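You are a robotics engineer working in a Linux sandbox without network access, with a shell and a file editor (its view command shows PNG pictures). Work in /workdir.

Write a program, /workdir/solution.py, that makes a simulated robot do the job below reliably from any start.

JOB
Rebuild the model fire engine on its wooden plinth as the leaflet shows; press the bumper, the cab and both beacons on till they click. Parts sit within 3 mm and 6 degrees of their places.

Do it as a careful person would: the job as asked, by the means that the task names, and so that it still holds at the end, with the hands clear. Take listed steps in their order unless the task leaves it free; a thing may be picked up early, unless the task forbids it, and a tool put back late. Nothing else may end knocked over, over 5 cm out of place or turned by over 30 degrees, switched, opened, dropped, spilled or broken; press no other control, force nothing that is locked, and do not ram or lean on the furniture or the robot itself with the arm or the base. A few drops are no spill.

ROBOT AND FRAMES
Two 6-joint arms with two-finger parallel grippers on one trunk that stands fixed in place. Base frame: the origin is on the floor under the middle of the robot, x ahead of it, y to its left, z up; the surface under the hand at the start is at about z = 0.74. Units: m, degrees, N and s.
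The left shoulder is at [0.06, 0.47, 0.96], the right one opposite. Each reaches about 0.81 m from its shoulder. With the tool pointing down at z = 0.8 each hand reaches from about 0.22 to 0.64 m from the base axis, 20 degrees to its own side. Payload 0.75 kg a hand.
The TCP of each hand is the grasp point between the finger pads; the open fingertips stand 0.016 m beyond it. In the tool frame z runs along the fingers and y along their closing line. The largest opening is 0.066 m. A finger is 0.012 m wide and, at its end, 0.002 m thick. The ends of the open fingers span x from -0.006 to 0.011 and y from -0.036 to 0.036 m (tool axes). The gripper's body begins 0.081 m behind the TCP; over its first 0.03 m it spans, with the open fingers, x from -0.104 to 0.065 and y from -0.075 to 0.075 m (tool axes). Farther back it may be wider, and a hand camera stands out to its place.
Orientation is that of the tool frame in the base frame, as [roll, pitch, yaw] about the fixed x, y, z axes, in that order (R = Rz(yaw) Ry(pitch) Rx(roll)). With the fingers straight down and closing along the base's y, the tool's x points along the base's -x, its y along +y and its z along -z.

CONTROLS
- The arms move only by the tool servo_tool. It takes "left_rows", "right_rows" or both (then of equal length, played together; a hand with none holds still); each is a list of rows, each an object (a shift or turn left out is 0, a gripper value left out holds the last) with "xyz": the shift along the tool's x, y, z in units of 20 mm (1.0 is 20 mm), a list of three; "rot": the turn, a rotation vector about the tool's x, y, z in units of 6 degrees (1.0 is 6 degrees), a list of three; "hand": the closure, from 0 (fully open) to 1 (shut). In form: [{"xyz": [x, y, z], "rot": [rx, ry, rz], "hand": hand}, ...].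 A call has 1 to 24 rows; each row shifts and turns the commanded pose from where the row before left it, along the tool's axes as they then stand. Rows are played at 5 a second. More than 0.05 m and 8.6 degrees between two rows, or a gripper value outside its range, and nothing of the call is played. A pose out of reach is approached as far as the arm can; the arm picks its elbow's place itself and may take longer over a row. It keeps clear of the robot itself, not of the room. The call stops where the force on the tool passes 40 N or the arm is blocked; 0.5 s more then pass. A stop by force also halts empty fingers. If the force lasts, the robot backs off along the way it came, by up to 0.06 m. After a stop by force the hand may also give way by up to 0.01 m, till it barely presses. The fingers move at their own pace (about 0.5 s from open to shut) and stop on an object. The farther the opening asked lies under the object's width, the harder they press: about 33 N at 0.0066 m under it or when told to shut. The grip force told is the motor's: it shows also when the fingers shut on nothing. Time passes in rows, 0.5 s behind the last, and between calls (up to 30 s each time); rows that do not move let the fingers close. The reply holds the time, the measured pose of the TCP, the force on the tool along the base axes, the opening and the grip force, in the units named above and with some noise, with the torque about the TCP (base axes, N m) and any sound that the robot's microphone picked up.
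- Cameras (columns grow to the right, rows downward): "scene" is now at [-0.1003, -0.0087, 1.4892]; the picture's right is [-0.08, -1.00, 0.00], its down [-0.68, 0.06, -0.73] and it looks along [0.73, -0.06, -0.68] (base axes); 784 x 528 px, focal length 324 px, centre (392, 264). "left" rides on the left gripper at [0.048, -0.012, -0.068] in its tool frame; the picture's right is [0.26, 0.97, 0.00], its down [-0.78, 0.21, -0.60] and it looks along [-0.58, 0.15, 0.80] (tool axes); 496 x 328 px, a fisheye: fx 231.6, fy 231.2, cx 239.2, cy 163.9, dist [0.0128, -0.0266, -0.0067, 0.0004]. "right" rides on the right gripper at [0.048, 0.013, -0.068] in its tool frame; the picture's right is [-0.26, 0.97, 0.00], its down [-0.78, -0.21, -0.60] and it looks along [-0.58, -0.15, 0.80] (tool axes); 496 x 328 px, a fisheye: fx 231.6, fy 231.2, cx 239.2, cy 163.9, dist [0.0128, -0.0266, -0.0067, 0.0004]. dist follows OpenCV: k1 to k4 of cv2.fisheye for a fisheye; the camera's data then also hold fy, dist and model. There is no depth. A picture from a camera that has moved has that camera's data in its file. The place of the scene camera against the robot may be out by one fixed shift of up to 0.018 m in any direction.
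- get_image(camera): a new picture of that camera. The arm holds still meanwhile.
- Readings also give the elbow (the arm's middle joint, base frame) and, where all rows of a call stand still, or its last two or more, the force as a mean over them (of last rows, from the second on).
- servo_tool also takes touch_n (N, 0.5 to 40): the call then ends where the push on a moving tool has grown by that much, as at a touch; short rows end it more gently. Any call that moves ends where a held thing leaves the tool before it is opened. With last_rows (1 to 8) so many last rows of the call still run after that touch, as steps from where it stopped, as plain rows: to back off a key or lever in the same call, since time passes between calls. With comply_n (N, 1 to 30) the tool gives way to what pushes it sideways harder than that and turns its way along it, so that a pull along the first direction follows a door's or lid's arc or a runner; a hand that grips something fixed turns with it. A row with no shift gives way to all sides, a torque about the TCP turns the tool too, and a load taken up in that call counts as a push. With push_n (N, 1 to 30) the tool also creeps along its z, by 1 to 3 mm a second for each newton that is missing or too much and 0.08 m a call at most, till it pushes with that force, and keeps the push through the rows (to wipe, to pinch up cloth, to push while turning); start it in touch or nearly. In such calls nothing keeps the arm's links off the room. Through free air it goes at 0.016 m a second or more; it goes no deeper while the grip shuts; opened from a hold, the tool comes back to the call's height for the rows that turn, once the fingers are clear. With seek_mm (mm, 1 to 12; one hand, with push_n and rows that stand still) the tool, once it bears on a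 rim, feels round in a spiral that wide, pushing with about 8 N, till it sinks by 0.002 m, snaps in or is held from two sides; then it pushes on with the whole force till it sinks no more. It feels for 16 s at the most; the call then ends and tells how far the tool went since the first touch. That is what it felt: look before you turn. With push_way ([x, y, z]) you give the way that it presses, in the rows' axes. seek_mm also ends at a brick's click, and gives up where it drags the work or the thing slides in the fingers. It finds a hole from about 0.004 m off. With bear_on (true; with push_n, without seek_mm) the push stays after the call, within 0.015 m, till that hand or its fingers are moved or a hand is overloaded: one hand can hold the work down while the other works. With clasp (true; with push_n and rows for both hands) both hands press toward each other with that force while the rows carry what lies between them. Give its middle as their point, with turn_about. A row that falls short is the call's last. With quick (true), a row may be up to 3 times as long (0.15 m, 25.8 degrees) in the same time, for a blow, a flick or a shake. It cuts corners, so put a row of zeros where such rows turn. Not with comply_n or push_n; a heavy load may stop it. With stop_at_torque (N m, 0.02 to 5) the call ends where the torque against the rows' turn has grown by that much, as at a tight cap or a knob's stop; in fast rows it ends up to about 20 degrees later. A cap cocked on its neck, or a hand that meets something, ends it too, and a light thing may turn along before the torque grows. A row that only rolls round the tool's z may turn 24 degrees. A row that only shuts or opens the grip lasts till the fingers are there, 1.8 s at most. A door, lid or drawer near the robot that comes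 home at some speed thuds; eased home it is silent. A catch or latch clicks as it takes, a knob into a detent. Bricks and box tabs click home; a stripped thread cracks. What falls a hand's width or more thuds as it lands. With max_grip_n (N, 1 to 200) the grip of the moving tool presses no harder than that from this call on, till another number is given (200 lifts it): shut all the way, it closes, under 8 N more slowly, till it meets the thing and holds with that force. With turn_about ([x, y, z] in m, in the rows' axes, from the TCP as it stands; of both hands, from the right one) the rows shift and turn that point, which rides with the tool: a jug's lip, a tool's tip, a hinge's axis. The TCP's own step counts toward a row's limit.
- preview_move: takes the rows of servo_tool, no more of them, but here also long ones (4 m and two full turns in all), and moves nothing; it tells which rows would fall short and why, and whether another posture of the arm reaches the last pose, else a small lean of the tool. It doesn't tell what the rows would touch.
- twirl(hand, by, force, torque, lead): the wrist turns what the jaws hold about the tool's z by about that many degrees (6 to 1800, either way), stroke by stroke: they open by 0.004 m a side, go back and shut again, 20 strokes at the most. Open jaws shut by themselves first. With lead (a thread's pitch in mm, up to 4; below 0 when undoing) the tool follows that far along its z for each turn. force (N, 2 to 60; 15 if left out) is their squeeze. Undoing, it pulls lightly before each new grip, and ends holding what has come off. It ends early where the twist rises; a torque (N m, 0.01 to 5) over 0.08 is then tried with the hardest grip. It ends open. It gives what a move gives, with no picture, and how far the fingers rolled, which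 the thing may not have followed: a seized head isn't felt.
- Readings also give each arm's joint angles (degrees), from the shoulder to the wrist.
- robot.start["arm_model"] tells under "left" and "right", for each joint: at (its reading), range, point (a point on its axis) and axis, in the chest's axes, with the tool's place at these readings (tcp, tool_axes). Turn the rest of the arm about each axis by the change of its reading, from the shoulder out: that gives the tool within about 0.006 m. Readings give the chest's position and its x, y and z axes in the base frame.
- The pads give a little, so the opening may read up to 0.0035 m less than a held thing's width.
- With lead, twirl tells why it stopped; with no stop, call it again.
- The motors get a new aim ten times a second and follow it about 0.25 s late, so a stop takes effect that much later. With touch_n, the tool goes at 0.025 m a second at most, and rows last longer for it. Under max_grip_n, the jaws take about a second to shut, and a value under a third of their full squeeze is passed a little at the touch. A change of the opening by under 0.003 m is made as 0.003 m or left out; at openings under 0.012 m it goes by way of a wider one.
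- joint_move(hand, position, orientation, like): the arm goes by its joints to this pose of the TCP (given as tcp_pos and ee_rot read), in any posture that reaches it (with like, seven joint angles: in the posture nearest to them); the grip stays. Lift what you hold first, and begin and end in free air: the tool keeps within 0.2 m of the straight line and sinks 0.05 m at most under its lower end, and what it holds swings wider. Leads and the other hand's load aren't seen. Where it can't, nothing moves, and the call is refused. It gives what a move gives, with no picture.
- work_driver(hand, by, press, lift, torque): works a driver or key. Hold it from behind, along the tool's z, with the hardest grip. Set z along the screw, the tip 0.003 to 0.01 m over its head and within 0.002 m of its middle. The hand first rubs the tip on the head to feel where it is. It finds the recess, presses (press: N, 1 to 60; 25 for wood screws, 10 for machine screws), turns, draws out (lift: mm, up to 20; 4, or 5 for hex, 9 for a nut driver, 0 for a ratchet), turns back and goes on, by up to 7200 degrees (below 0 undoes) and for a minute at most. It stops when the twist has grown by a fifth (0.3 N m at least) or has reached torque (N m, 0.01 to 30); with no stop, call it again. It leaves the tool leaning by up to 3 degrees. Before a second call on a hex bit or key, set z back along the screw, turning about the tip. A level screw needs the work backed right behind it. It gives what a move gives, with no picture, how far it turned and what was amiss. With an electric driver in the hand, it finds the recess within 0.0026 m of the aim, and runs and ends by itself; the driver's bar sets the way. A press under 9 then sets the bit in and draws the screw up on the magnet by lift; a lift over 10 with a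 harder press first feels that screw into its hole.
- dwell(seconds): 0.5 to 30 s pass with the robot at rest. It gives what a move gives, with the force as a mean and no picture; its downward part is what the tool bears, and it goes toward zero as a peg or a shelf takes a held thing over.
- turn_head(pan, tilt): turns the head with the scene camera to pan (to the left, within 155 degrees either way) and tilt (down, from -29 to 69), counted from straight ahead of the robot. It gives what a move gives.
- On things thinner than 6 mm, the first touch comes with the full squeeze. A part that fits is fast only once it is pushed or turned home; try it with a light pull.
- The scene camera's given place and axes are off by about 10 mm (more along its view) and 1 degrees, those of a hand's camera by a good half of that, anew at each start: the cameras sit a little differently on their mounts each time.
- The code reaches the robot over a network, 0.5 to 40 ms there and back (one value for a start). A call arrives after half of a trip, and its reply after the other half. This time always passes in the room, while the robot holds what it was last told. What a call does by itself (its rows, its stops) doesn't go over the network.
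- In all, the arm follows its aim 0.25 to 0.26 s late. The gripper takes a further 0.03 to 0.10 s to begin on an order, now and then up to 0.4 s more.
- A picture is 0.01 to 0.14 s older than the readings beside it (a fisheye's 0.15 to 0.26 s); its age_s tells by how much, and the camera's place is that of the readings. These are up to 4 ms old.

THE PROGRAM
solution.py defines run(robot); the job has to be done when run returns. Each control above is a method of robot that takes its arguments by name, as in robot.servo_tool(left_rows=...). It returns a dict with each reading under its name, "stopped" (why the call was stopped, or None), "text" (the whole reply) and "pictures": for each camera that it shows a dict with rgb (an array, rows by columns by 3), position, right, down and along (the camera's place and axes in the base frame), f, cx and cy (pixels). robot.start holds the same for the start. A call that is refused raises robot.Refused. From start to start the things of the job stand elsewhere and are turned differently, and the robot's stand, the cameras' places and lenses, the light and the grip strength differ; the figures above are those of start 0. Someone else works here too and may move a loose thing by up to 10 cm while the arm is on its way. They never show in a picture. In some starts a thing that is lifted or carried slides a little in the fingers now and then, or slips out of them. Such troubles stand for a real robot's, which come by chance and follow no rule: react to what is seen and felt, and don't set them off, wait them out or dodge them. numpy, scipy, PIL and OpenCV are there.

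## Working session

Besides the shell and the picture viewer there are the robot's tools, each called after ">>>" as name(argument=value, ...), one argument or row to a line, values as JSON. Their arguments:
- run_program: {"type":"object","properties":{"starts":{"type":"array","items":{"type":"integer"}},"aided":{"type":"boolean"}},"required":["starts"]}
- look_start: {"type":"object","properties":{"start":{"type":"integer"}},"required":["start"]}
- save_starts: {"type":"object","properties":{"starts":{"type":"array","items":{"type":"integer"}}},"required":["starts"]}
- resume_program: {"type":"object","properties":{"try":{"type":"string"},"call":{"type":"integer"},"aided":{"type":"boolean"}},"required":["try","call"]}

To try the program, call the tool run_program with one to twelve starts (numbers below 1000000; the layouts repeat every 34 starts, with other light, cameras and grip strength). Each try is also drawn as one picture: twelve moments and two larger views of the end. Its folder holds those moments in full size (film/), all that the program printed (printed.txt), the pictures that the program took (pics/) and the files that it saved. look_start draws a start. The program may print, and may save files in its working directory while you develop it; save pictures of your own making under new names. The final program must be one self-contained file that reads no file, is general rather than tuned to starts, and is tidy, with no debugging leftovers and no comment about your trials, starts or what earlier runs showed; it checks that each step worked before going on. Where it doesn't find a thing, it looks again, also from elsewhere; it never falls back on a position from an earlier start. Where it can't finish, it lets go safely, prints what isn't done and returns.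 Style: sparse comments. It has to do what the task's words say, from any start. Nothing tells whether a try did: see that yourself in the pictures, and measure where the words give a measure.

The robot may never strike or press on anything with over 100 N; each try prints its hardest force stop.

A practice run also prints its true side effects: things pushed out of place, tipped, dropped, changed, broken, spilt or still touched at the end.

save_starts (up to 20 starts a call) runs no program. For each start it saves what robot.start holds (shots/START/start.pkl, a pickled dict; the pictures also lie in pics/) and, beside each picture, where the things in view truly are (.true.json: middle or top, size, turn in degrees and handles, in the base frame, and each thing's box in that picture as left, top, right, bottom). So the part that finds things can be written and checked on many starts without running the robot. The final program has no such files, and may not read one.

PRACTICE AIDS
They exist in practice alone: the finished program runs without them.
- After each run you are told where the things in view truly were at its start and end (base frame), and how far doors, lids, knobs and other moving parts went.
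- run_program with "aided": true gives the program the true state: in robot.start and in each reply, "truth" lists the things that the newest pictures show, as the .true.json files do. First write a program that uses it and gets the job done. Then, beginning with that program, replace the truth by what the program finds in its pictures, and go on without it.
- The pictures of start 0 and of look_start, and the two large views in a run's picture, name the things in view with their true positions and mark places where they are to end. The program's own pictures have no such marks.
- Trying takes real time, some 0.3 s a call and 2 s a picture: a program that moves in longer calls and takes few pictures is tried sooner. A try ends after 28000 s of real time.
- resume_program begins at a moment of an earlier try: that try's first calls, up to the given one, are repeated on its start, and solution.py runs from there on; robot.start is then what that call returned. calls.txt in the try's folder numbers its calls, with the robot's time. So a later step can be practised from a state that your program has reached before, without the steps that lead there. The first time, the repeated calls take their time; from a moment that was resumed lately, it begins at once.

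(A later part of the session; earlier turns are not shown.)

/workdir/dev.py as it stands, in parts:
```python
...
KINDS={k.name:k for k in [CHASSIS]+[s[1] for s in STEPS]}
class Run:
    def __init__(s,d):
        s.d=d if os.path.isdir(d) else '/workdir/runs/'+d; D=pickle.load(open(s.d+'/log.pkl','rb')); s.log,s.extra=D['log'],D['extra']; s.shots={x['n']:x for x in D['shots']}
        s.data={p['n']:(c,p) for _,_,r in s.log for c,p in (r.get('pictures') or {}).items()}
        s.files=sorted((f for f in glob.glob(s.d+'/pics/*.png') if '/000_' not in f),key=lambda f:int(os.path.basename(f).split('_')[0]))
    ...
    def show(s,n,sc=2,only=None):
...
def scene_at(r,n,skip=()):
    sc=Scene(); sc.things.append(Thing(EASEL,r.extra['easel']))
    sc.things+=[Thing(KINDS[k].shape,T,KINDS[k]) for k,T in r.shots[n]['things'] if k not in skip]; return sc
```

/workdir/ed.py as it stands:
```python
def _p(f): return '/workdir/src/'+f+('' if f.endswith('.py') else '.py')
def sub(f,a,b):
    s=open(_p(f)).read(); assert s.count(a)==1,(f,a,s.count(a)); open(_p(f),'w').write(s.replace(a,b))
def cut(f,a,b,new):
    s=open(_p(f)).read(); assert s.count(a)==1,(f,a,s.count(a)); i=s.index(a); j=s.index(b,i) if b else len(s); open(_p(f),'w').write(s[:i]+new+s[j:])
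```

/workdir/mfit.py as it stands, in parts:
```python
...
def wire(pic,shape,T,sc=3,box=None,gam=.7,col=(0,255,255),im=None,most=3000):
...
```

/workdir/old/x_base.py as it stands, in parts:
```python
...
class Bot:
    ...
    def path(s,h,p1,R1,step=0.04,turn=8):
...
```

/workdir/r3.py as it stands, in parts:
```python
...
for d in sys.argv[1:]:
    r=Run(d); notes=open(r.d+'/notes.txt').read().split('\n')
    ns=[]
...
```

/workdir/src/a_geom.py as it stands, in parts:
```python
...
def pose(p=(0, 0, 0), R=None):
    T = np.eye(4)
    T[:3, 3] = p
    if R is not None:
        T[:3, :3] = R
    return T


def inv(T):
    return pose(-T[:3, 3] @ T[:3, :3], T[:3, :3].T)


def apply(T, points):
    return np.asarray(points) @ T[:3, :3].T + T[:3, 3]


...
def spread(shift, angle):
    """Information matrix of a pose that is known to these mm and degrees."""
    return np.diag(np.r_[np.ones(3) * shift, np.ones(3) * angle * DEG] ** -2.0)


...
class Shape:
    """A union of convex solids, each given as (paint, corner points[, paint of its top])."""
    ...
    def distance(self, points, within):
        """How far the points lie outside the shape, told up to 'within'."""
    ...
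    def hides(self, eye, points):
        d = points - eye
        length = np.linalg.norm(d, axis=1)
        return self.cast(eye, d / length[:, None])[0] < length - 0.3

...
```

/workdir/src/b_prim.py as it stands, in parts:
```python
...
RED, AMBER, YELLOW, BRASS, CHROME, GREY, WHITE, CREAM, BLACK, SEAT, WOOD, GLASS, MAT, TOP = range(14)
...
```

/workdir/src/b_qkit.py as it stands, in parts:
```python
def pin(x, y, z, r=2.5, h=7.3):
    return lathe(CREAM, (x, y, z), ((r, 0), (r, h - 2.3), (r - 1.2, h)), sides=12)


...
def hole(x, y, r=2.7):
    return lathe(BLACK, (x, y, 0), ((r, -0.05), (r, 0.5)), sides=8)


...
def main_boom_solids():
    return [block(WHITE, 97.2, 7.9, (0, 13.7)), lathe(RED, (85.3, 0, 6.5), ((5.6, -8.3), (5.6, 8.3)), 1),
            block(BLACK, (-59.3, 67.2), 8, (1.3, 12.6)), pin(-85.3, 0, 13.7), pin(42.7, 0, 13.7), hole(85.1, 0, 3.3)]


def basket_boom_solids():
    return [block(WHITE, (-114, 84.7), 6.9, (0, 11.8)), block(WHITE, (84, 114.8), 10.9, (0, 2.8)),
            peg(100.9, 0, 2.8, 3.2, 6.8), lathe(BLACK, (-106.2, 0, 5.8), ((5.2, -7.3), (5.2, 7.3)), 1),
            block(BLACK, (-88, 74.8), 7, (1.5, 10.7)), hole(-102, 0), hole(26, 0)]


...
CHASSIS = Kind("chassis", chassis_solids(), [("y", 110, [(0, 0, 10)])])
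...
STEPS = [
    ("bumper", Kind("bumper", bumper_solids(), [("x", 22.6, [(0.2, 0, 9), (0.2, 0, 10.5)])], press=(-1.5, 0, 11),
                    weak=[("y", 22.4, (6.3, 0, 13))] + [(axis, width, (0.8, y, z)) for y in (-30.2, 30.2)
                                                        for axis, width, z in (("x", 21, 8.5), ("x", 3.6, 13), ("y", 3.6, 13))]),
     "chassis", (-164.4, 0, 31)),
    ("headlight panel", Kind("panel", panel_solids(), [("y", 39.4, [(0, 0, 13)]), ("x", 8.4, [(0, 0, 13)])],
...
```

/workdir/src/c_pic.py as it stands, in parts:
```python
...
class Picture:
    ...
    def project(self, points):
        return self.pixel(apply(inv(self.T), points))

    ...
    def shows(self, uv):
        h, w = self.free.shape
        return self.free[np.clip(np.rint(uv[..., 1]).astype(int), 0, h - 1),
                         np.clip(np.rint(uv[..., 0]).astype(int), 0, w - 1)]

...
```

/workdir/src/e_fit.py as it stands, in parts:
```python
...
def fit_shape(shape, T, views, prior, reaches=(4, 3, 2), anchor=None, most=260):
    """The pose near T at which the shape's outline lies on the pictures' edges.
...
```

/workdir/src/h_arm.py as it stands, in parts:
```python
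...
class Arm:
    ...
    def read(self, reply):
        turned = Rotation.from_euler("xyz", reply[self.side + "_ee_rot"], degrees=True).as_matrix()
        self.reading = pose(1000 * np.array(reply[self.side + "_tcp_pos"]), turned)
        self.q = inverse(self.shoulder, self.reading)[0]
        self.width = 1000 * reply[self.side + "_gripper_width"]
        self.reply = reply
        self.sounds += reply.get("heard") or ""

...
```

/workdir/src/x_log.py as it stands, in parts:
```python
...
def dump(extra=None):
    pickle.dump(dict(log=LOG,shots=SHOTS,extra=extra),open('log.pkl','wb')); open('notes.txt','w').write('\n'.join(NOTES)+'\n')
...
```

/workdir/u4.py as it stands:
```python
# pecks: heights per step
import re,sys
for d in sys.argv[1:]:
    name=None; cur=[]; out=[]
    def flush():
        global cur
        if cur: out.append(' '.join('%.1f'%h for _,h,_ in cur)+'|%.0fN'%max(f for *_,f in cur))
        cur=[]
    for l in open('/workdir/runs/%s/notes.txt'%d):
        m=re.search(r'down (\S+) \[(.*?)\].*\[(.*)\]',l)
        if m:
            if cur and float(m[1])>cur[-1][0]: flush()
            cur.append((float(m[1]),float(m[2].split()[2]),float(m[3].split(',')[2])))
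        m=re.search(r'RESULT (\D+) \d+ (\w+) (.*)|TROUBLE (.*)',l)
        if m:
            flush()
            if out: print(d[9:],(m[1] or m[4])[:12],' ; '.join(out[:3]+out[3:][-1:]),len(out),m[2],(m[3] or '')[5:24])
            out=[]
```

```bash
cd /workdir && cat src/e_load.py; cat t10.py
```

```text
def texture(pic):
    """At each pixel, the run of the edge there and the slope of the brightness."""
    g = np.log(blur(pic.rgb, 0.8) + 20)
    gx, gy = (cv2.Sobel(g, cv2.CV_32F, *d, scale=1 / 8) for d in ((1, 0), (0, 1)))
    xx, yy, xy = (gx * gx).sum(2), (gy * gy).sum(2), (gx * gy).sum(2)
    norm = xx + yy + 0.03 ** 2
    slopes = [d.sum(2) * np.sqrt(norm / 3) for d in (gx, gy)]
    return np.dstack([xx - yy, 2 * xy, *slopes]) * (pic.free / norm)[..., None]


class Load:
    """A part in a hand, and how it looked when it was gripped. Its pictures are seen from the tool's frame."""

    def __init__(self, thing, place, width, pic):
        self.thing, self.place, self.width, self.origin = thing, place, width, thing.T
        marks, cover = texture(pic), pic.covered(thing.shape.solids, place)
        marks[~grown(cover, -2), 2:] = 0
        chosen = grown(cover, 1) & (np.linalg.norm(marks[..., :2], axis=2) > 0.25)
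        some, camera = thinned(chosen.sum(), 400), inv(place) @ pic.T
        eye, rays = camera[:3, 3], pic.ray(pic.pixels[chosen][some]) @ camera[:3, :3].T
        depths, rim = thing.shape.cast(eye, rays)[0], thing.shape.outline(eye, 400)[0][:, :3] - eye
        depths = np.where(np.isfinite(depths), depths, np.linalg.norm(rim[(rays @ unit(rim).T).argmax(1)], axis=1))
        self.points, self.marks = eye + rays * depths[:, None], marks[chosen][some]

    def match(self, pic, image, places):
        uv = pic.project(self.points @ np.swapaxes(places[:, :3, :3], 1, 2) + places[:, None, :3, 3])
        return (sample(image, uv) * self.marks).sum((1, 2)) / max((self.marks ** 2).sum(), 1)

    def follow(self, pic, down):
        """Finds the part anew; it may have slid, most likely down, or swung between the pads."""
        image, shape, view = texture(pic), self.thing.shape, [(pic, np.eye(4), [])]
        down, swing = unit(down * [1, 0, 1]), min(1 / shape.radius, 4 * DEG)
        axes = np.array([np.cross([0, 1, 0], down), down])

        def moved(place, moves):
            T = np.tile(np.eye(4), (len(moves), 1, 1))
            T[:, :3, :3] = Rotation.from_rotvec(moves[:, 2:] * [0, swing, 0]).as_matrix()
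            T[:, :3, 3] = PAD + moves[:, :2] @ axes
            return T @ pose(-PAD) @ place

        def costs(places):
            T = places @ inv(self.place)
            aside, slid = axes @ (T[:, :3, :3] @ PAD + T[:, :3, 3] - PAD).T
            angle = np.abs(np.arctan2(T[:, 0, 2], T[:, 0, 0]))
            cost = 0.03 * np.abs(aside) + np.maximum(0.006 * slid, -0.02 * slid) + 0.006 * angle / swing + 0.03 * np.sqrt(angle / DEG)
            return (cost + 0.02) * np.minimum(aside ** 2 + slid ** 2 / 2 + (angle / swing) ** 2, 1)

        coarse = np.array(list(itertools.product(range(-4, 5), range(-8, 13), range(-7, 8))))
        near = np.array(list(itertools.product(np.arange(-2, 3) / 4, repeat=3)))
        places = moved(self.place, coarse)
        merits, guesses = self.match(pic, blur(image, 1.2), places) - 0.5 * costs(places), [self.place]
        for _ in range(6):
            around = moved(places[merits.argmax()], 1.5 * near)
            guesses.append(around[(self.match(pic, image, around) - costs(around)).argmax()])
            merits[np.abs(coarse - coarse[merits.argmax()]).max(1) < 2] = -np.inf
        loose = spread(np.array([2, 0.2, 2]), np.array([0.3, 4, 0.3]))
        guesses.append(fit_shape(shape, self.place, view, loose, (10, 7, 5, 3, 2))[0])
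        fits = [fit_shape(shape, guess, view, spread(np.array([0.3, 0.2, 0.2]), 0.5), (3, 2)) for guess in guesses]
        matches = [self.match(pic, image, moved(guess, near)).max() for guess in guesses]
        k = np.argmax(matches + 0.4 * np.array([fit[2] for fit in fits]) - costs(np.array(guesses)))
        note("   follow", k, "match %.2f/%.2f share %.2f/%.2f" % (matches[k], matches[0], fits[k][2], fits[0][2]))
        self.place = fits[k][0]
# crops round a kind's estimated pose: t10.py kind run:n[:r] ...
from dev import *
ims=[]; H=int(os.environ.get('H',32)); runs={}
for a in sys.argv[2:]:
    d,n=a.split(':')[:2]; n=int(n); d=d.replace('_','_start'); r=runs[d]=runs.get(d) or Run(d); x=r.shots[n]; pic=r.pic(n,False); k=KINDS[sys.argv[1]]
    Ts=[T for kk,T in r.shots[n]['things'] if kk==k.name] or [T for m in r.shots if m>n for kk,T in r.shots[m]['things'] if kk==k.name]
    c=pic.project(apply(Ts[0],k.shape.middle)); sc=200//H
    im=r.show(n,sc,only=() if a.count(':')>1 else (k.name,)); c=(c*sc).astype(int); im=np.pad(im,((200,200),(200,200),(0,0)))
    ims.append(im[c[1]+200-H*sc:c[1]+200+H*sc,c[0]+200-H*sc:c[0]+200+H*sc])
ims+=[0*ims[0]]*(-len(ims)%4)
cv2.imwrite('v/a.png',np.vstack([np.hstack(ims[i:i+4]) for i in range(0,len(ims),4)])[:,:,::-1])
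```

```bash
cd /workdir && cat > r4.py <<'E'
from dev import *
r=Run(sys.argv[1].replace('_','_start')); ims=[r.show(int(n),2,only=(sys.argv[2],)) for n in sys.argv[3:]]
ims+=[0*ims[0]]*(len(ims)%2)
cv2.imwrite('v/a.png',np.vstack([np.hstack(ims[i:i+2]) for i in range(0,len(ims),2)])[:,:,::-1])
E
python3 r4.py 022_107 "main boom" 200 201 203 204; python3 u4.py 022_start107 022_start122 2>&1 | cut -c1-200 | tail -42
```

```text
107 bumper 8.3 7.6 7.2 7.1 7.1|11N ; 8.2 6.3 4.3 2.9 2.8 1.3 1.4 1.2|11N 2 True  [-0.  -0.1  1.5] y
107 panel 5.7 4.5 4.3 3.5 1.7 -0.1|2N 1 True  [0.  1.1 0.4] yaw 
107 siren 5.8 5.7 5.5 5.6 5.1 5.0|12N ; 7.3 4.5 4.5 3.8 0.5 -0.5|4N 2 True  [-0.3  0.9  0.8] y
107 bell 7.2 7.0 4.3 4.1 0.4|4N 1 True  [0.3 0.2 1. ] yaw 
107 interior 5.8 6.0 5.5 3.5 0.1|2N 1 True  [ 0.3 -0.3  0.3] y
107 cab 32.9 32.6 32.6 30.2 30.5 27.2 23.9 21.7 23.1 20.5 18.8 18.9 16.0 14.2 13.5 12.5 9.1 9.2 6.7 5.4 4.6 4.5 1.4 1.5 0.8|8N 1 True  [0.2 1.9 1. ] yaw 
107 beacon 8.1 6.4 6.3 4.6 2.8 1.6 0.6|8N 1 True  [ 2.  -2.1 27.6] y
107 beacon 6.4 6.1 4.9 2.0 1.5 1.2 1.1|8N 1 True  [0.1 0.8 1.6] yaw 
107 cover 6.7 4.8 3.9 3.9 2.3 2.3 -0.1|2N 1 True  [-0.  -0.1  0.1] y
107 cradle 7.0 7.3 7.1 6.8 7.0|8N ; 9.8 9.8 6.6 6.6 6.8 6.7|7N ; 7.6 7.8 6.8 7.0 6.7 6.7|11N ; 6.3 6.6 6.3 6.2 3.7 1.3 -0.7|8N 8 True  [0.  0.3 0.3] yaw 
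107 ladder 4.3 4.4 5.8 5.1 1.6 -0.4|4N 1 True  [-0.2  0.5  0.2] y
107 locker 6.2 7.6 6.3 6.4 5.6 5.5 5.6|9N ; 9.9 8.3 5.4 5.9 8.9|4N ; 10.7 11.1 7.1 6.7 6.7 6.6 6.6|8N ; 9.0 6.6 6.1 3.9 2.4 2.3 -0.7|6N 4 True  [ 0.3 -0.1  0.3] y
107 turret 9.0 6.8 7.8 3.4 1.8 1.1 0.8 0.7|10N 1 True  [ 0.6  0.1 -0.5] y
107 main boom 15.5 12.8 10.6 8.3 6.1 5.7 6.0 4.6 4.6 4.4 4.3|10N 1 True  [ 1.3 -5.9  4.1] y
107 basket boom 9.5 9.2 9.3 9.3|10N ; 10.0 10.0 9.8 9.0 8.9 9.2|8N ; 9.8 9.9 8.6 8.6 8.4 8.7|9N ; 11.2 6.1 6.7 1.8 2.0 2.7 1.5 0.7|7N 14 True  [ 1.1 -3.3  4.1] y
107 basket 6.9 7.1 7.2 6.4 6.5 6.1|14N ; 11.2 6.8 6.8 6.6 6.6|8N ; 9.8 9.4 6.8 4.9 3.5 1.0|5N 3 True  [-0.1  0.1  0.2] y
122 bumper 7.5 5.6 5.5 3.9 3.4 1.6 1.5 1.1|11N 1 True  [ 0.3 -0.5  1.5] y
122 panel 7.9 5.9 4.1 2.3 0.7 0.2|4N 1 True  [-0.8 -1.   0.4] y
122 siren 7.2 5.5 3.7 1.3 1.2 -0.4|4N 1 True  [-0.6 -0.9  0.8] y
122 bell 7.4 5.0 4.5 4.4 1.4 1.3 0.1|6N 1 True  [0.  0.1 0.9] yaw 
122 interior 7.8 6.1 5.8 4.2 0.5 -0.1|4N 1 True  [-0.3 -0.6  0.4] y
122 cab 35.5 32.5 30.6 30.9 30.6 26.1 25.0 25.1 23.9 20.2 17.6 16.8 16.5 17.1 13.8 11.7 11.4 10.0 6.5 5.0 4.7 4.7 2.3 1.8 1.7|7N 1 True  [ 0.1 -1.3  1. ] y
122 beacon 7.8 4.5 4.5 3.2 1.5 1.3 -0.4|6N 1 True  [-0.1  3.4 30.6] y
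122 beacon 7.8 5.7 5.8 5.8 5.7 5.6|9N ; 7.8 5.3 4.2 4.1 4.1 3.7 3.2|11N 2 True  [ 0.2 -0.5  1.6] y
122 cover 7.9 4.9 5.8 6.0 5.5 5.4 5.3|9N ; 9.8 6.7 4.0 2.8 1.4 -0.2|5N 2 True  [-0.3  0.7  0.1] y
122 cradle 8.1 6.7 4.2 2.9 2.0 1.9 -0.1|4N 1 True  [-0.7 -0.6  0.3] y
122 ladder 9.5 3.8 3.5 3.9 2.5 1.5 1.2 -0.4|6N 1 True  [-0.5 -0.   0.1] y
122 locker 7.8 7.4 7.2 7.0 7.3|8N ; 8.1 5.6 4.0 3.7 2.5 0.8 0.5|5N 2 True  [0.7 0.1 0.4] yaw 
122 turret 7.8 7.3 6.0 3.9 0.8 0.8 0.6 0.2|8N 1 True  [-0.2  0.3 -0.5] y
122 main boom 10.1 11.4 12.5 7.1 6.3 5.4 2.7 0.8 1.0 1.2 1.0|3N 1 True  [-0.4  0.2  0.1] y
122 basket boom 8.4 8.3 4.5 4.8 0.6 0.3|4N 1 True  [-0.  -0.7  0.1] y
122 basket 7.2 7.0 3.4 2.7 0.7|1N 1 True  [ 0.3 -0.1  0.2] y
```

View /workdir/v/a.png

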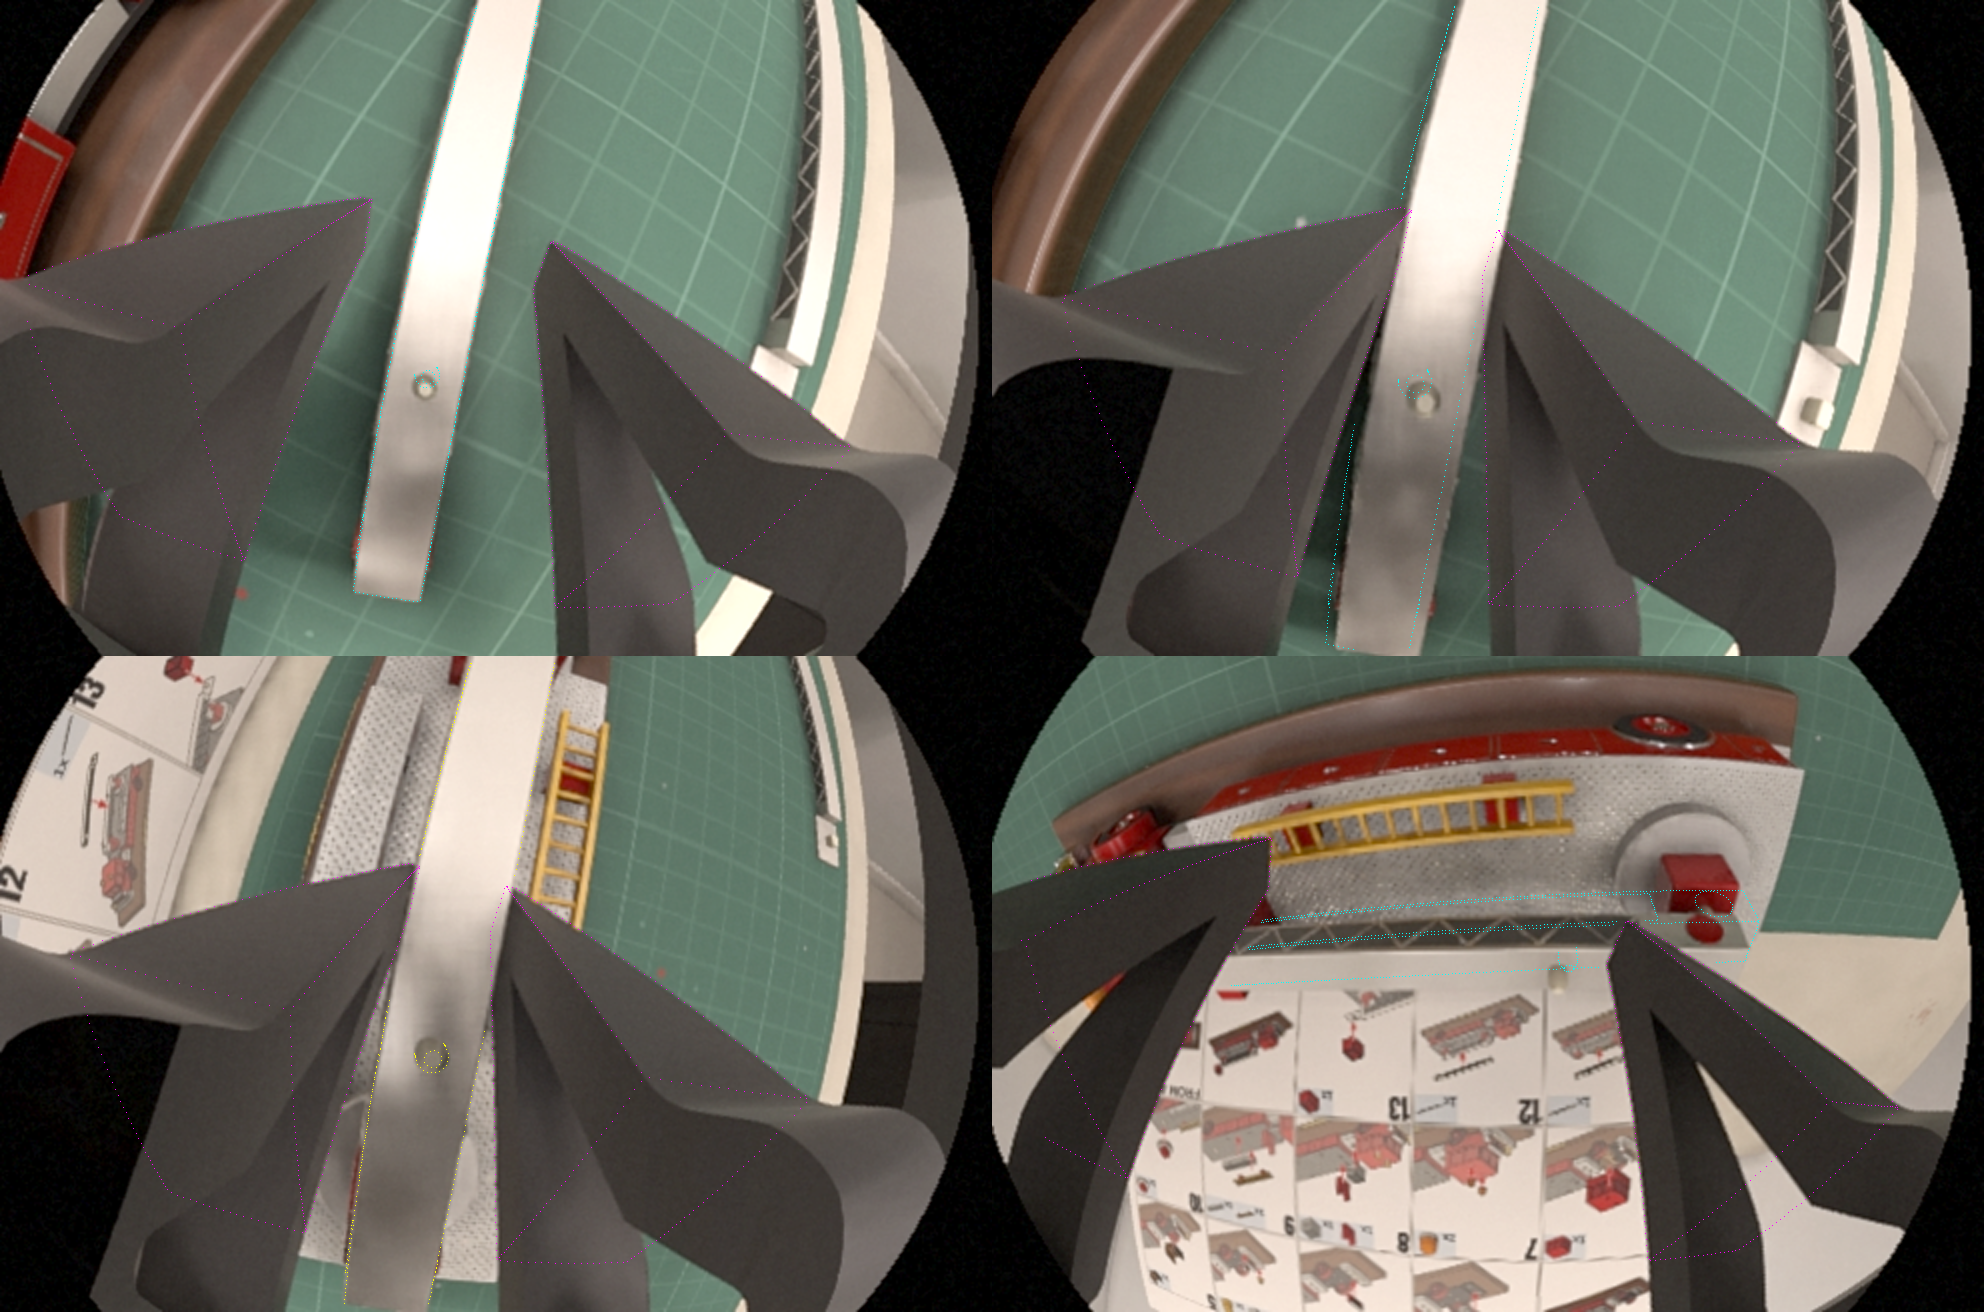

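```bash
cd /workdir && cat > r5.py <<'E'
from dev import *
from mfit import wire
k=KINDS['main boom']; S=k.shape.solids
body=Shape(S[:3]); pins=[Shape([S[3]]),Shape([S[4]])]
ims=[]
for d in sorted(glob.glob('runs/02[12]_*')):
    if not os.path.exists(d+'/log.pkl'): continue
    r=Run(d); notes=open(d+'/notes.txt').read()
    if 'CKPT main boom' not in notes: continue
    seg=notes[notes.index('CKPT main boom'):].split('\n'); ns=[int(l.split()[2]) for l in seg if ' locate ' in l][:2]
    out=[]
    for n in ns:
        pic=r.pic(n); T=[T for kk,T in r.shots[n+1]['things'] if kk=='main boom'][0]
        for j,x in enumerate((-85.3,42.7)):
            uv=pic.project(apply(T,[x,0,18]))
            if pic.shows(uv):
                f=[fit_shape(pins[j],T@pose((s,0,0)),[(pic,np.eye(4),[])],spread(np.array([2,2,.01]),.01),(3,2,2)) for s in (-2,0,2)]
                P,_,sh=max(f,key=lambda f:f[2]); out.append('pin%d %s %.2f'%(j,(inv(T)@P)[:2,3].round(1),sh))
                if n==ns[-1] and j==1:
                    im=np.pad(wire(pic,k.shape,T,6,im=cv2.resize(pic.rgb.astype(np.uint8),None,fx=6,fy=6,interpolation=cv2.INTER_CUBIC)),((120,120),(120,120),(0,0))); c=(uv*6).astype(int); ims.append(im[c[1]:c[1]+240,c[0]:c[0]+240])
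    print(d[5:],out)
ims+=[0*ims[0]]*(-len(ims)%5)
cv2.imwrite('v/a.png',np.vstack([np.hstack(ims[i:i+5]) for i in range(0,len(ims),5)])[:,:,::-1])
E
python3 r5.py
```

```text
021_start109 ['pin1 [ 2.6 -0. ] 0.75', 'pin1 [2.6 0. ] 0.85']
021_start111 ['pin1 [2.5 0.1] 0.70', 'pin1 [2.6 0.1] 0.56']
021_start114 ['pin1 [2.4 0.2] 0.79', 'pin1 [2.4 0.1] 0.69']
021_start116 ['pin1 [ 2.4 -0.1] 0.68', 'pin1 [2.5 0. ] 0.69']
022_start102 ['pin0 [-0.2  0.2] 0.78', 'pin0 [-0.4  0. ] 0.85', 'pin1 [ 2.4 -0. ] 0.62']
022_start107 ['pin1 [ 2.5 -0. ] 0.91', 'pin1 [ 2.5 -0. ] 0.95']
022_start117 ['pin1 [ 2.6 -0.2] 0.83', 'pin1 [2.5 0. ] 0.70']
022_start119 ['pin0 [-0.4  0.2] 0.78', 'pin1 [ 2.5 -0.1] 0.51', 'pin0 [-0.5  0.2] 0.84', 'pin1 [ 2.4 -0. ] 0.53']
022_start121 ['pin0 [-0.4  0. ] 0.52', 'pin1 [2.5 0.1] 0.62', 'pin0 [-1.8  0.2] 0.80', 'pin1 [ 2.2 -0.1] 0.85']
022_start122 ['pin1 [2.2 0.2] 0.84', 'pin1 [2.4 0.2] 0.89']
```

```bash
cd /workdir && cat > /tmp/e4.py <<'E'
from ed import *
sub('b_qkit','pin(-85.3, 0, 13.7), pin(42.7, 0, 13.7)','pin(-85.6, 0, 13.7), pin(45.2, 0, 13.7)')
sub('b_qkit','hole(-102, 0), hole(26, 0)','hole(-102.3, 0), hole(28.5, 0)')
E
PYTHONPATH=/workdir python3 /tmp/e4.py; cat > r6.py <<'E'
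from dev import *
from collections import defaultdict
res=defaultdict(list)
for d in sys.argv[1:]:
    r=Run(d); notes=open(r.d+'/notes.txt').read().split('\n'); cur=None
    for l in notes:
        if ' PLAN ' in l: nm=l.split(' PLAN ')[1].split(' cost')[0].rsplit(' ',1)[0]; cur=next(k for n,k,*_ in STEPS if n==nm)
        jobs=[]
        if ' locate ' in l: jobs=[(cur,int(l.split()[2]))]
        if ' SITS ' in l: jobs=[(CHASSIS,int([w for w in l.split() if w.isdigit()][0]))]
        for k,n in jobs:
            if n+1 not in r.shots or k.name=='beacon': continue
            Ts=[T for kk,T in r.shots[n+1]['things'] if kk==k.name]
            idx=[j for j,s in enumerate(k.shape.solids) if s[0]==CREAM and np.ptp(s[1],axis=0).max()<11]
            if not Ts or not idx or Ts[0][2,2]<.99: continue
            pic=r.pic(n); T=Ts[0]; sc=scene_at(r,n,[k.name])
            if k is CHASSIS: T=fit_shape(k.shape,T,[(pic,np.eye(4),[(t.shape,t.T) for t in sc.things[2:]])],spread(np.array([1,1,.1]),np.array([.1,.1,.4])),(4,3,2),most=700)[0]
            for j in idx:
                sh=Shape([k.shape.solids[j]]); c=apply(T,sh.middle)
                if pic.shows(pic.project(c)) and np.linalg.norm(c-pic.T[:3,3])<170 and not any(t.shape.distance(apply(inv(t.T),[c]),5)[0]<3 or t.shape.hides(apply(inv(t.T),pic.T[:3,3]),apply(inv(t.T),[c]))[0] for t in sc.things[2:]):
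                    f=[fit_shape(sh,T@pose(s),[(pic,np.eye(4),[])],spread(np.array([2,2,.01]),.01),(3,2,2)) for s in ((0,0,0),(1.5,0,0),(-1.5,0,0),(0,1.5,0),(0,-1.5,0))]
                    P,_,s=max(f,key=lambda f:f[2]); res[k.name,j,tuple(sh.middle[:2].round(1).tolist())].append([*(inv(T)@P)[:2,3],s])
pickle.dump(dict(res),open('/tmp/r6_%s.pkl'%sys.argv[1],'wb'))
E
(python3 r6.py 021_start109 021_start111 021_start114 021_start116 022_start102 & python3 r6.py 022_start107 022_start117 022_start119 022_start121 022_start122; wait); python3 - <<'E'
import pickle,glob,numpy as np,collections
R=collections.defaultdict(list)
for f in glob.glob('/tmp/r6_*.pkl'):
    for k,v in pickle.load(open(f,'rb')).items(): R[k]+=v
for k in sorted(R):
    v=np.array(R[k]); v=v[v[:,2]>.55]
    if len(v): print(k,len(v),np.median(v,0).round(2),(1.48*np.median(abs(v-np.median(v,0)),0))[:2].round(2))
E
```

```text
('basket boom', 2, (100.9, 0.0)) 1 [ 0.02 -0.08  0.76] [0. 0.]
('bumper', 2, (0.7, -30.2)) 26 [0.14 0.03 0.7 ] [0.11 0.21]
('bumper', 5, (6.3, 9.1)) 20 [ 0.16 -0.06  0.66] [0.21 0.22]
('bumper', 6, (6.3, -9.1)) 21 [0.06 0.08 0.66] [0.16 0.13]
('bumper', 7, (0.8, 30.2)) 19 [0.15 0.01 0.69] [0.15 0.18]
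('cab', 5, (-9.8, 16.1)) 21 [-0.09  0.05  0.7 ] [0.26 0.18]
('cab', 6, (-9.8, -16.1)) 22 [-0.04 -0.12  0.74] [0.23 0.11]
('chassis', 6, (130.2, 0.0)) 10 [-0.14  0.14  0.65] [0.18 0.16]
('chassis', 15, (-118.2, 12.0)) 16 [ 0.22 -0.01  0.81] [0.15 0.15]
('chassis', 16, (-118.2, -12.0)) 12 [ 0.18 -0.25  0.81] [0.16 0.13]
('chassis', 17, (-82.0, 16.0)) 8 [0.27 0.06 0.89] [0.12 0.1 ]
('chassis', 18, (-82.0, -16.0)) 5 [ 0.19 -0.22  0.86] [0.23 0.22]
('chassis', 19, (-57.0, 9.0)) 2 [0.09 0.06 0.78] [0.22 0.2 ]
('chassis', 20, (-57.0, -9.0)) 2 [0.26 0.08 0.78] [0.19 0.25]
('chassis', 21, (-26.0, 9.0)) 11 [-0.06  0.15  0.7 ] [0.17 0.23]
('chassis', 22, (-26.0, -9.0)) 12 [ 0.06 -0.03  0.85] [0.26 0.09]
('chassis', 23, (8.0, 28.0)) 19 [0.06 0.23 0.81] [0.22 0.12]
('chassis', 24, (8.0, -28.0)) 27 [-0.06 -0.09  0.77] [0.34 0.1 ]
('chassis', 25, (72.0, 28.0)) 16 [0.37 0.15 0.75] [0.2  0.12]
('chassis', 26, (72.0, -28.0)) 10 [ 0.31 -0.17  0.63] [0.98 0.42]
('main boom', 3, (-85.6, -0.0)) 2 [-0.77  0.09  0.8 ] [0.88 0.11]
('main boom', 4, (45.2, -0.0)) 18 [0.04 0.04 0.74] [0.12 0.12]
('turret', 2, (0.0, -0.0)) 24 [-0.07  0.    0.85] [0.15 0.1 ]
```

```bash
cd /workdir && grep -nE 'CKPT' runs/022_start121/notes.txt | tr '\n' ' ' | cut -c1-900; echo; awk '/CKPT siren/{f=1} /CKPT bell/{exit} f' runs/022_start121/notes.txt | cut -c1-170 | grep -v "follow\|watch" | head -60
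```

```text
30:[130] CKPT bumper 55:[182] CKPT press bumper 62:[200] CKPT headlight panel 89:[258] CKPT siren 105:[305] CKPT siren 135:[371] CKPT bell 159:[423] CKPT interior 182:[469] CKPT cab 260:[611] CKPT press cab 270:[638] CKPT left beacon 296:[699] CKPT press beacon 326:[855] CKPT right beacon 352:[914] CKPT press beacon 361:[947] CKPT engine cover 373:[986] CKPT engine cover 403:[1061] CKPT cradle 427:[1121] CKPT ladder 449:[1172] CKPT locker 473:[1232] CKPT turret 497:[1295] CKPT main boom 524:[1351] CKPT basket boom 551:[1407] CKPT basket 601:[1527] CKPT siren 606:[1534] CKPT siren 

[258] CKPT siren
[258] PLAN siren left cost 10.8 width 11.6 opening 32.0 [280.21 219.54   1.52] -> [-119.96  120.03    0.05] False [ 0.61 -0.02 -0.79]
[261]    locate 52 0.06 -0.01 0.00 0.00 0.00 -0.15 share 0.65 TRUTH [-1.1  0.6  0.7] yaw 4 tilt 0/0
[261]    likeness 0.70
[267]    look left 53 False -0.12 0.09 -0.28 0.08 -0.01 0.06
[267]    locate 53 -0.05 0.04 -0.00 0.00 0.00 0.10 share 0.58 TRUTH [-1.   0.6  0.7] yaw 4 tilt 0/0
[277]    settle True 6 [ 1.32 -0.53  2.66] -> [-0.22  0.19  0.33] [-0.06  0.07  0.28] trim [ 0.09 -0.02  0.13  0.12 -0.33  0.04]
[279]    gripped 11.5 23.2
[281]    look left 54 False 0.01 -0.00 -0.01 0.00 0.00 -0.10
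[281]    held 54 -0.25 0.05 -0.19 -0.26 0.03 -0.31 0.42
[282]    astray -0.87 -0.03 0.27 -0.03 -0.06 0.03 [-0.86 -0.03  0.27]
[287]    in hand 55 -0.22 0.00 -0.31 0.01 0.50 -0.00 width 11.2 TRUTH [ 0.8 -0.5  0.2] yaw 3 tilt 1/0
[290]    settle False 3 [ 3.47 -0.61  9.57] -> [ 0.51 -0.97  0.25] [-0.06 -0.47 -0.14] trim [ 0.09 -0.09  0.51 -0.13 -0.19 -0.01]
[305]    locate 56 -0.19 0.95 0.00 -0.00 -0.00 0.30 share 0.57 TRUTH [ 0.9 -1.9  0.7] yaw 4 tilt 0/0
[305]    set down, likeness 1.00
[305] CKPT siren
[308] find 1 missing [] [('siren', ([-119.,  121.,   10.]), (0.84), (0.09))]
[311] find 2 missing [] [('siren', ([-118.,  119.,   10.]), (1.1), (0.47))]
[314] find 3 missing [] [('siren', ([-118.,  120.,   10.]), (1.05), (0.64))]
[318] find 4 missing [] []
[318]    found siren [-118.  120.   10.] 1.05 0.63 TRUTH [ 0.2 -0.7  0.7] yaw -1 tilt 0/0
[318]    find took 5 s
[318] PLAN siren left cost 1.8 width 14.5 opening 32.0 [-117.91  119.54    9.51] -> [ 42.4  164.1   41.96] True [ 0.09 -0.09 -0.99]
[321]    locate 61 -0.04 0.13 -0.00 -0.00 -0.00 -0.16 share 0.54 TRUTH [ 0.2 -0.8  0.7] yaw -1 tilt 0/0
[321]    likeness 1.18
[328]    locate 62 -0.12 0.03 0.00 -0.00 -0.00 -0.16 share 0.55 TRUTH [ 0.3 -0.9  0.7] yaw -0 tilt 0/0
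[336]    gripped 13.6 22.5
[338]    held 63 -0.32 -0.04 0.03 0.01 0.03 -0.29 0.32
[339]    astray 0.53 -0.03 0.36 -0.00 0.10 0.01 [ 0.52 -0.03  0.36]
[342]    in hand 64 -0.48 -0.02 -0.09 -0.00 -0.62 -0.01 width 13.6 TRUTH [ 0.2 -0.4  0.4] yaw -1 tilt 0/1
[346]    in hand 65 0.03 0.00 0.01 0.00 -0.01 0.00 width 13.6 TRUTH [ 0.3  0.3 -0.3] yaw -1 tilt 1/0
[355]    settle True 9 [ 0.81 -0.12  2.43] -> [ 0.02 -0.04  0.53] [ 0.06 -0.01 -0.17] trim [ 0.08 -0.09  0.47  0.05 -0.13  0.06]
[356]    down 6.2 [ 0.35 -0.5   8.13] [-0.04 -0.1  -0.19] [2.0, -2.6, 4.2]
[357]    down 4.7 [ 0.32 -0.44  5.22] [-0.14 -0.08 -0.21] [3.6, -4.7, 4.2]
[358]    down 3.2 [ 0.21 -0.7   4.81] [-0.25 -0.08  0.07] [-1.9, 3.1, 5.4]
[359]    down 1.7 [ 0.06 -0.74  2.5 ] [-0.15  0.01  0.08] [-8.2, 7.3, 3.1]
[360]    down 0.2 [-0.06 -0.95  0.18] [-0.15  0.02  0.07] [-5.5, 5.1, 3.5]
[371]    SITS siren 66 -0.06 0.03 0.53 -0.08 -0.08 -0.02 [(-1.36), (-1.29), (-1.36), (-0.91), (-0.4), (-0.6), (-1.07), (-1.0)] there 0.67
[371]    RESULT siren 66 True TRUTH [ 0.1 -0.8  0.8] yaw -1 tilt 0/0
```

```bash
cd /workdir && awk '/CKPT left beacon/{f=1} /CKPT engine/{exit} f' runs/022_start121/notes.txt | cut -c1-150 | grep -v "follow\|watch\|settle" | head -90; grep -A14 "SITS panel" runs/022_start121/notes.txt | tail -15 | cut -c1-170
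```

```text
[638] CKPT left beacon
[638] PLAN left beacon left cost 0.7 width 11.4 opening 32.0 [ -5.98 217.66   6.95] -> [ 56.72 122.22  89.64] True [ 0.24 -0.1  -0.97]
[641]    locate 90 -0.04 -0.05 0.00 0.00 -0.00 -0.10 share 0.75 TRUTH [ 0.2 -0.7  0.3] yaw -151 tilt 0/0
[641]    likeness 1.69
[650]    locate 91 -0.10 -0.03 0.00 -0.00 0.00 -0.12 share 0.79 TRUTH [ 0.3 -0.6  0.3] yaw -151 tilt 0/0
[659]    gripped 10.5 25.1
[661]    held 92 -0.08 -0.03 0.02 -0.00 0.01 0.00 0.35
[662]    astray 0.10 -0.04 0.73 0.02 -0.07 0.05 [ 0.1  -0.03  0.73]
[665]    in hand 93 -0.59 0.02 -0.10 0.01 0.24 -0.00 width 10.5 TRUTH [ 0.1 -0.1  0.1] yaw -154 tilt 1/1
[672]    in hand 94 -0.05 0.00 0.12 0.00 0.10 -0.00 width 10.5 TRUTH [-0.3  0.1  0.4] yaw -154 tilt 1/0
[683]    down 7.2 [0.49 0.05 8.27] [ 0.07 -0.07 -0.03] [-12.3, 13.4, 0.4]
[684]    down 5.7 [ 0.12 -0.18  5.29] [-0.17 -0.26 -0.07] [-1.1, 1.0, 1.5]
[685]    down 4.2 [-0.45  0.07  5.06] [ 0.14 -0.   -0.15] [-11.5, 12.9, -0.2]
[686]    down 2.7 [ 0.18 -0.9   4.76] [-0.01 -0.13 -0.15] [-0.5, -0.5, 6.9]
[687]    down 1.2 [ 0.51 -1.27  4.37] [-0.17 -0.26 -0.16] [1.8, -3.7, 11.6]
[688]    down -0.3 [ 0.49 -1.08  1.16] [-0.16 -0.25 -0.28] [4.6, -6.3, 9.8]
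[689]    down -1.8 [ 0.4  -1.02  1.06] [-0.24 -0.31 -0.48] [-4.5, 4.3, 6.4]
[699]    SITS beacon 95 0.03 0.00 0.95 -0.01 0.04 -0.00 [(-0.41)] there 0.56
[699]    RESULT beacon 95 True TRUTH [-0.5 -0.7  1.7] yaw -156 tilt 0/0
[699] CKPT press beacon
[699]    PRESS beacon [ 0.16 -0.13 -0.98] [ 0.64  0.77 -0.  ] 0.9
[711]    press 6 0 [ 0.    0.07 -0.15 -0.01  0.18  0.01] [ 57.7  121.11 106.34] [-9.9, 12.6, 5.8] 
[712]    press 10 0 [-0.01  0.46 -0.67  0.02  0.31 -0.12] [ 58.59 120.02 105.33] [-11.1, 13.0, 7.8] 
[713]    press 14 0 [ 0.06  1.36 -1.34 -0.13  0.07  0.1 ] [ 60.43 118.3  100.27] [-7.1, 7.5, 8.3] 
[715]    PRESS beacon [ 0.1  -0.18 -0.98] [-0.87 -0.5   0.  ] 0.9
[728]    press 6 0 [ 0.    0.75 -0.   -0.02  0.1  -0.09] [ 56.97 122.6   97.77] [-6.8, 7.2, -0.1] 
[730]    PRESS beacon [ 0.16 -0.13 -0.98] [-0.08  0.99 -0.15] 1.0
[746]    press 6 0 [ 0.06  0.29 -0.52 -0.2   0.5   0.16] [ 56.5  122.33 103.88] [-11.5, 13.8, 5.7] 
[747]    press 10 0 [-0.05  0.75 -1.3  -0.01  0.55  0.06] [ 57.97 119.88 103.69] [-10.5, 11.9, 9.8] 
[748]    press 14 0 [-0.15  1.01 -1.56 -0.   -0.65  0.03] [ 60.64 115.22 103.33] [-4.1, 5.5, 13.0] 
[749]    press 18 0 [-0.12  1.09 -1.68 -0.07 -0.55 -0.01] [ 60.7  115.23 103.11] [-3.0, 3.0, 17.8] 
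[750]    press 18 1 [-0.13  1.29 -2.11 -0.05 -0.03 -0.2 ] [ 60.54 115.32 103.22] [-6.4, 7.0, 13.1] 
[751]    press 22 0 [-0.13  1.32 -2.13 -0.05 -0.04 -0.19] [ 60.64 115.32 103.12] [-2.3, 1.6, 18.6] 
[752]    press 26 0 [-0.13  1.41 -2.32 -0.02  0.13 -0.  ] [ 60.76 115.26 103.13] [-1.3, -1.1, 22.8] 
[753]    press 26 1 [-0.15  1.64 -2.68 -0.   -0.37  0.41] [ 62.81 112.79 103.21] [2.2, -6.0, 22.5] 
[754]    press 30 0 [-0.15  2.13 -3.68  0.02  0.7   0.16] [ 62.8  112.86 103.22] [-10.7, 10.5, 20.3] 
[756]    PRESS beacon [ 0.16 -0.13 -0.98] [-0.97  0.16 -0.18] 1.0
[770]    press 6 0 [ 0.01  0.5   0.04 -0.03  0.18  0.05] [ 56.14 123.88  97.26] [-8.3, 9.7, 2.8] 
[772]    PRESS beacon [ 0.1  -0.18 -0.98] [-0.27 -0.95  0.15] 1.0
[798]    press 6 0 [-0.03  0.61 -0.02  0.06  0.2  -0.05] [ 56.04 123.62  97.19] [-13.0, 13.9, 2.6] 
[800]    PRESS beacon [ 0.16 -0.13 -0.98] [0.98 0.1  0.15] 1.0
[812]    press 6 0 [0.   0.41 0.16 0.01 0.07 0.03] [ 55.26 123.87  96.93] [-6.6, 6.7, 3.4] 
[814]    PRESS beacon [ 0.04 -0.2  -0.98] [ 0.42 -0.89  0.2 ] 1.4
[832]    press 6 0 [-0.02  0.63  0.27  0.05 -0.06 -0.06] [ 55.29 123.53  96.99] [-8.2, 8.7, 0.9] 
[834]    PRESS beacon [ 0.16 -0.13 -0.98] [ 0.64  0.77 -0.  ] 1.9
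[852]    press 6 0 [-0.    0.69 -0.13 -0.19  0.23  0.06] [ 55.48 123.67  97.06] [-12.5, 13.3, 1.7] 
[855] CKPT right beacon
[855] PLAN right beacon left cost 1.2 width 11.4 opening 32.0 [-127.73  274.3     6.95] -> [ 89.   122.44  89.66] True [-0.13 -0.22 -0.97]
[858]    locate 104 0.20 0.07 -0.00 -0.00 -0.00 -0.03 share 0.76 TRUTH [ 0.7 -0.5  0.3] yaw -7 tilt 0/0
[858]    likeness 1.56
[864]    locate 105 -0.05 0.10 -0.00 -0.00 -0.00 -0.03 share 0.77 TRUTH [ 0.7 -0.6  0.3] yaw -7 tilt 0/0
[875]    gripped 10.9 23.0
[877]    held 106 0.04 0.00 -0.01 -0.00 -0.00 0.00 0.16
[878]    astray 0.06 -0.03 -0.58 0.19 -0.09 -0.51 [ 0.07  0.   -0.58]
[881]    in hand 107 -1.44 -0.00 -0.61 -0.00 0.70 0.00 width 10.9 TRUTH [ 0.2 -0.4  0.7] yaw -10 tilt 2/1
[885]    in hand 108 -0.03 0.00 -0.00 0.00 0.01 -0.00 width 10.9 TRUTH [ 0.2  0.1 -0.2] yaw -9 tilt 2/0
[896]    down 7.2 [ 0.23 -0.22  5.75] [ 0.32 -0.03 -0.16] [-7.8, 6.9, 0.9]
[897]    down 5.7 [ 0.4  -0.56  3.78] [ 0.07 -0.36 -0.27] [17.4, -17.8, -2.0]
[898]    down 4.2 [0.07 0.01 4.27] [ 0.22 -0.23 -0.26] [-5.1, 5.6, -4.2]
[899]    down 2.7 [0.48 0.12 4.97] [ 0.22 -0.23 -0.15] [-10.2, 9.6, 1.5]
[900]    down 1.2 [ 0.53 -0.54  2.85] [-0.2  -0.2   0.04] [2.5, -2.9, 4.6]
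[901]    down -0.3 [ 0.53 -0.44  2.45] [-0.2  -0.2   0.04] [-2.3, 1.1, 2.4]
[902]    down -1.8 [ 0.51 -0.21  1.64] [-0.12 -0.14  0.04] [-13.4, 13.7, 1.9]
[914]    SITS beacon 109 0.05 -0.02 1.03 0.00 0.04 -0.00 [(-0.14)] there 0.56
[914]    RESULT beacon 109 True TRUTH [-0.2 -0.3  1.6] yaw -10 tilt 0/0
[914] CKPT press beacon
[914]    PRESS beacon [ 0.24 -0.2  -0.95] [ 0.64  0.77 -0.  ] 1.6
[941]    press 6 0 [ 0.01 -0.01  0.07  0.   -0.15  0.  ] [ 89.81 120.2  105.85] [-1.9, 1.7, 6.3] 
[942]    press 10 0 [ 0.01 -0.05  0.2   0.01 -0.35  0.01] [ 89.92 120.17 105.67] [2.5, -3.1, 9.2] 
[943]    press 14 0 [ 0.07  0.    0.17 -0.09 -0.38  0.3 ] [ 90.22 120.26 105.25] [6.9, -7.5, 13.0] 
[944]    >> servo_tool None ['heard: snap']
[944]    press 18 0 [-0.05  0.06  0.16  0.36 -0.11 -0.16] [ 89.65 121.09 104.49] [4.2, -4.1, 13.8] snap
[1491]    SITS panel 169 0.01 0.00 0.74 0.15 0.10 0.04 [(-1.39), (-0.24)] there 0.13
[1491]    RESULT panel 169 True TRUTH [-0.8 -0.2  0.6] yaw 1 tilt 0/0
[1494]    SITS siren 170 -0.04 -0.02 0.54 0.05 -0.07 -0.04 [(-0.8), (-0.84), (-0.72), (-0.16), (0.4), (-0.21), (-0.43), (-0.14)] there 0.64
[1494]    RESULT siren 170 False TRUTH [-0.4 -1.   1.2] yaw 179 tilt 0/0
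[1498]    SITS bell 171 -0.07 0.00 0.78 0.00 -0.09 0.00 [(-1.02)] there 0.78
[1498]    RESULT bell 171 True TRUTH [ 0.  -0.4  1. ] yaw -164 tilt 0/0
[1504]    SITS cover 172 -0.01 0.09 0.66 -0.29 -0.02 0.10 [(-0.25)] there 0.95
[1504]    RESULT cover 172 True TRUTH [-0.4 -0.   0.1] yaw 0 tilt 0/0
[1507]    SITS cradle 173 -0.00 -0.04 0.71 0.02 0.12 0.07 [(-0.84)] there 0.86
[1507]    RESULT cradle 173 True TRUTH [-0.3 -0.   0.2] yaw -180 tilt 0/0
[1511]    SITS ladder 174 0.09 -0.16 0.46 0.15 0.07 0.14 [(-1.24), (-1.05), (-0.93)] there 0.84
[1511]    RESULT ladder 174 True TRUTH [-0.2  0.   0. ] yaw 0 tilt 0/0
[1515]    SITS locker 175 -0.18 -0.08 -0.14 -0.02 -0.48 0.04 [(-0.94)] there 0.34
[1515]    RESULT locker 175 True TRUTH [-0.2 -0.1  0.3] yaw -180 tilt 0/0
[1518]    SITS turret 176 -0.10 -0.09 0.31 0.15 -0.11 0.07 [(-0.85), (-0.78), (-0.83)] there 0.72
```

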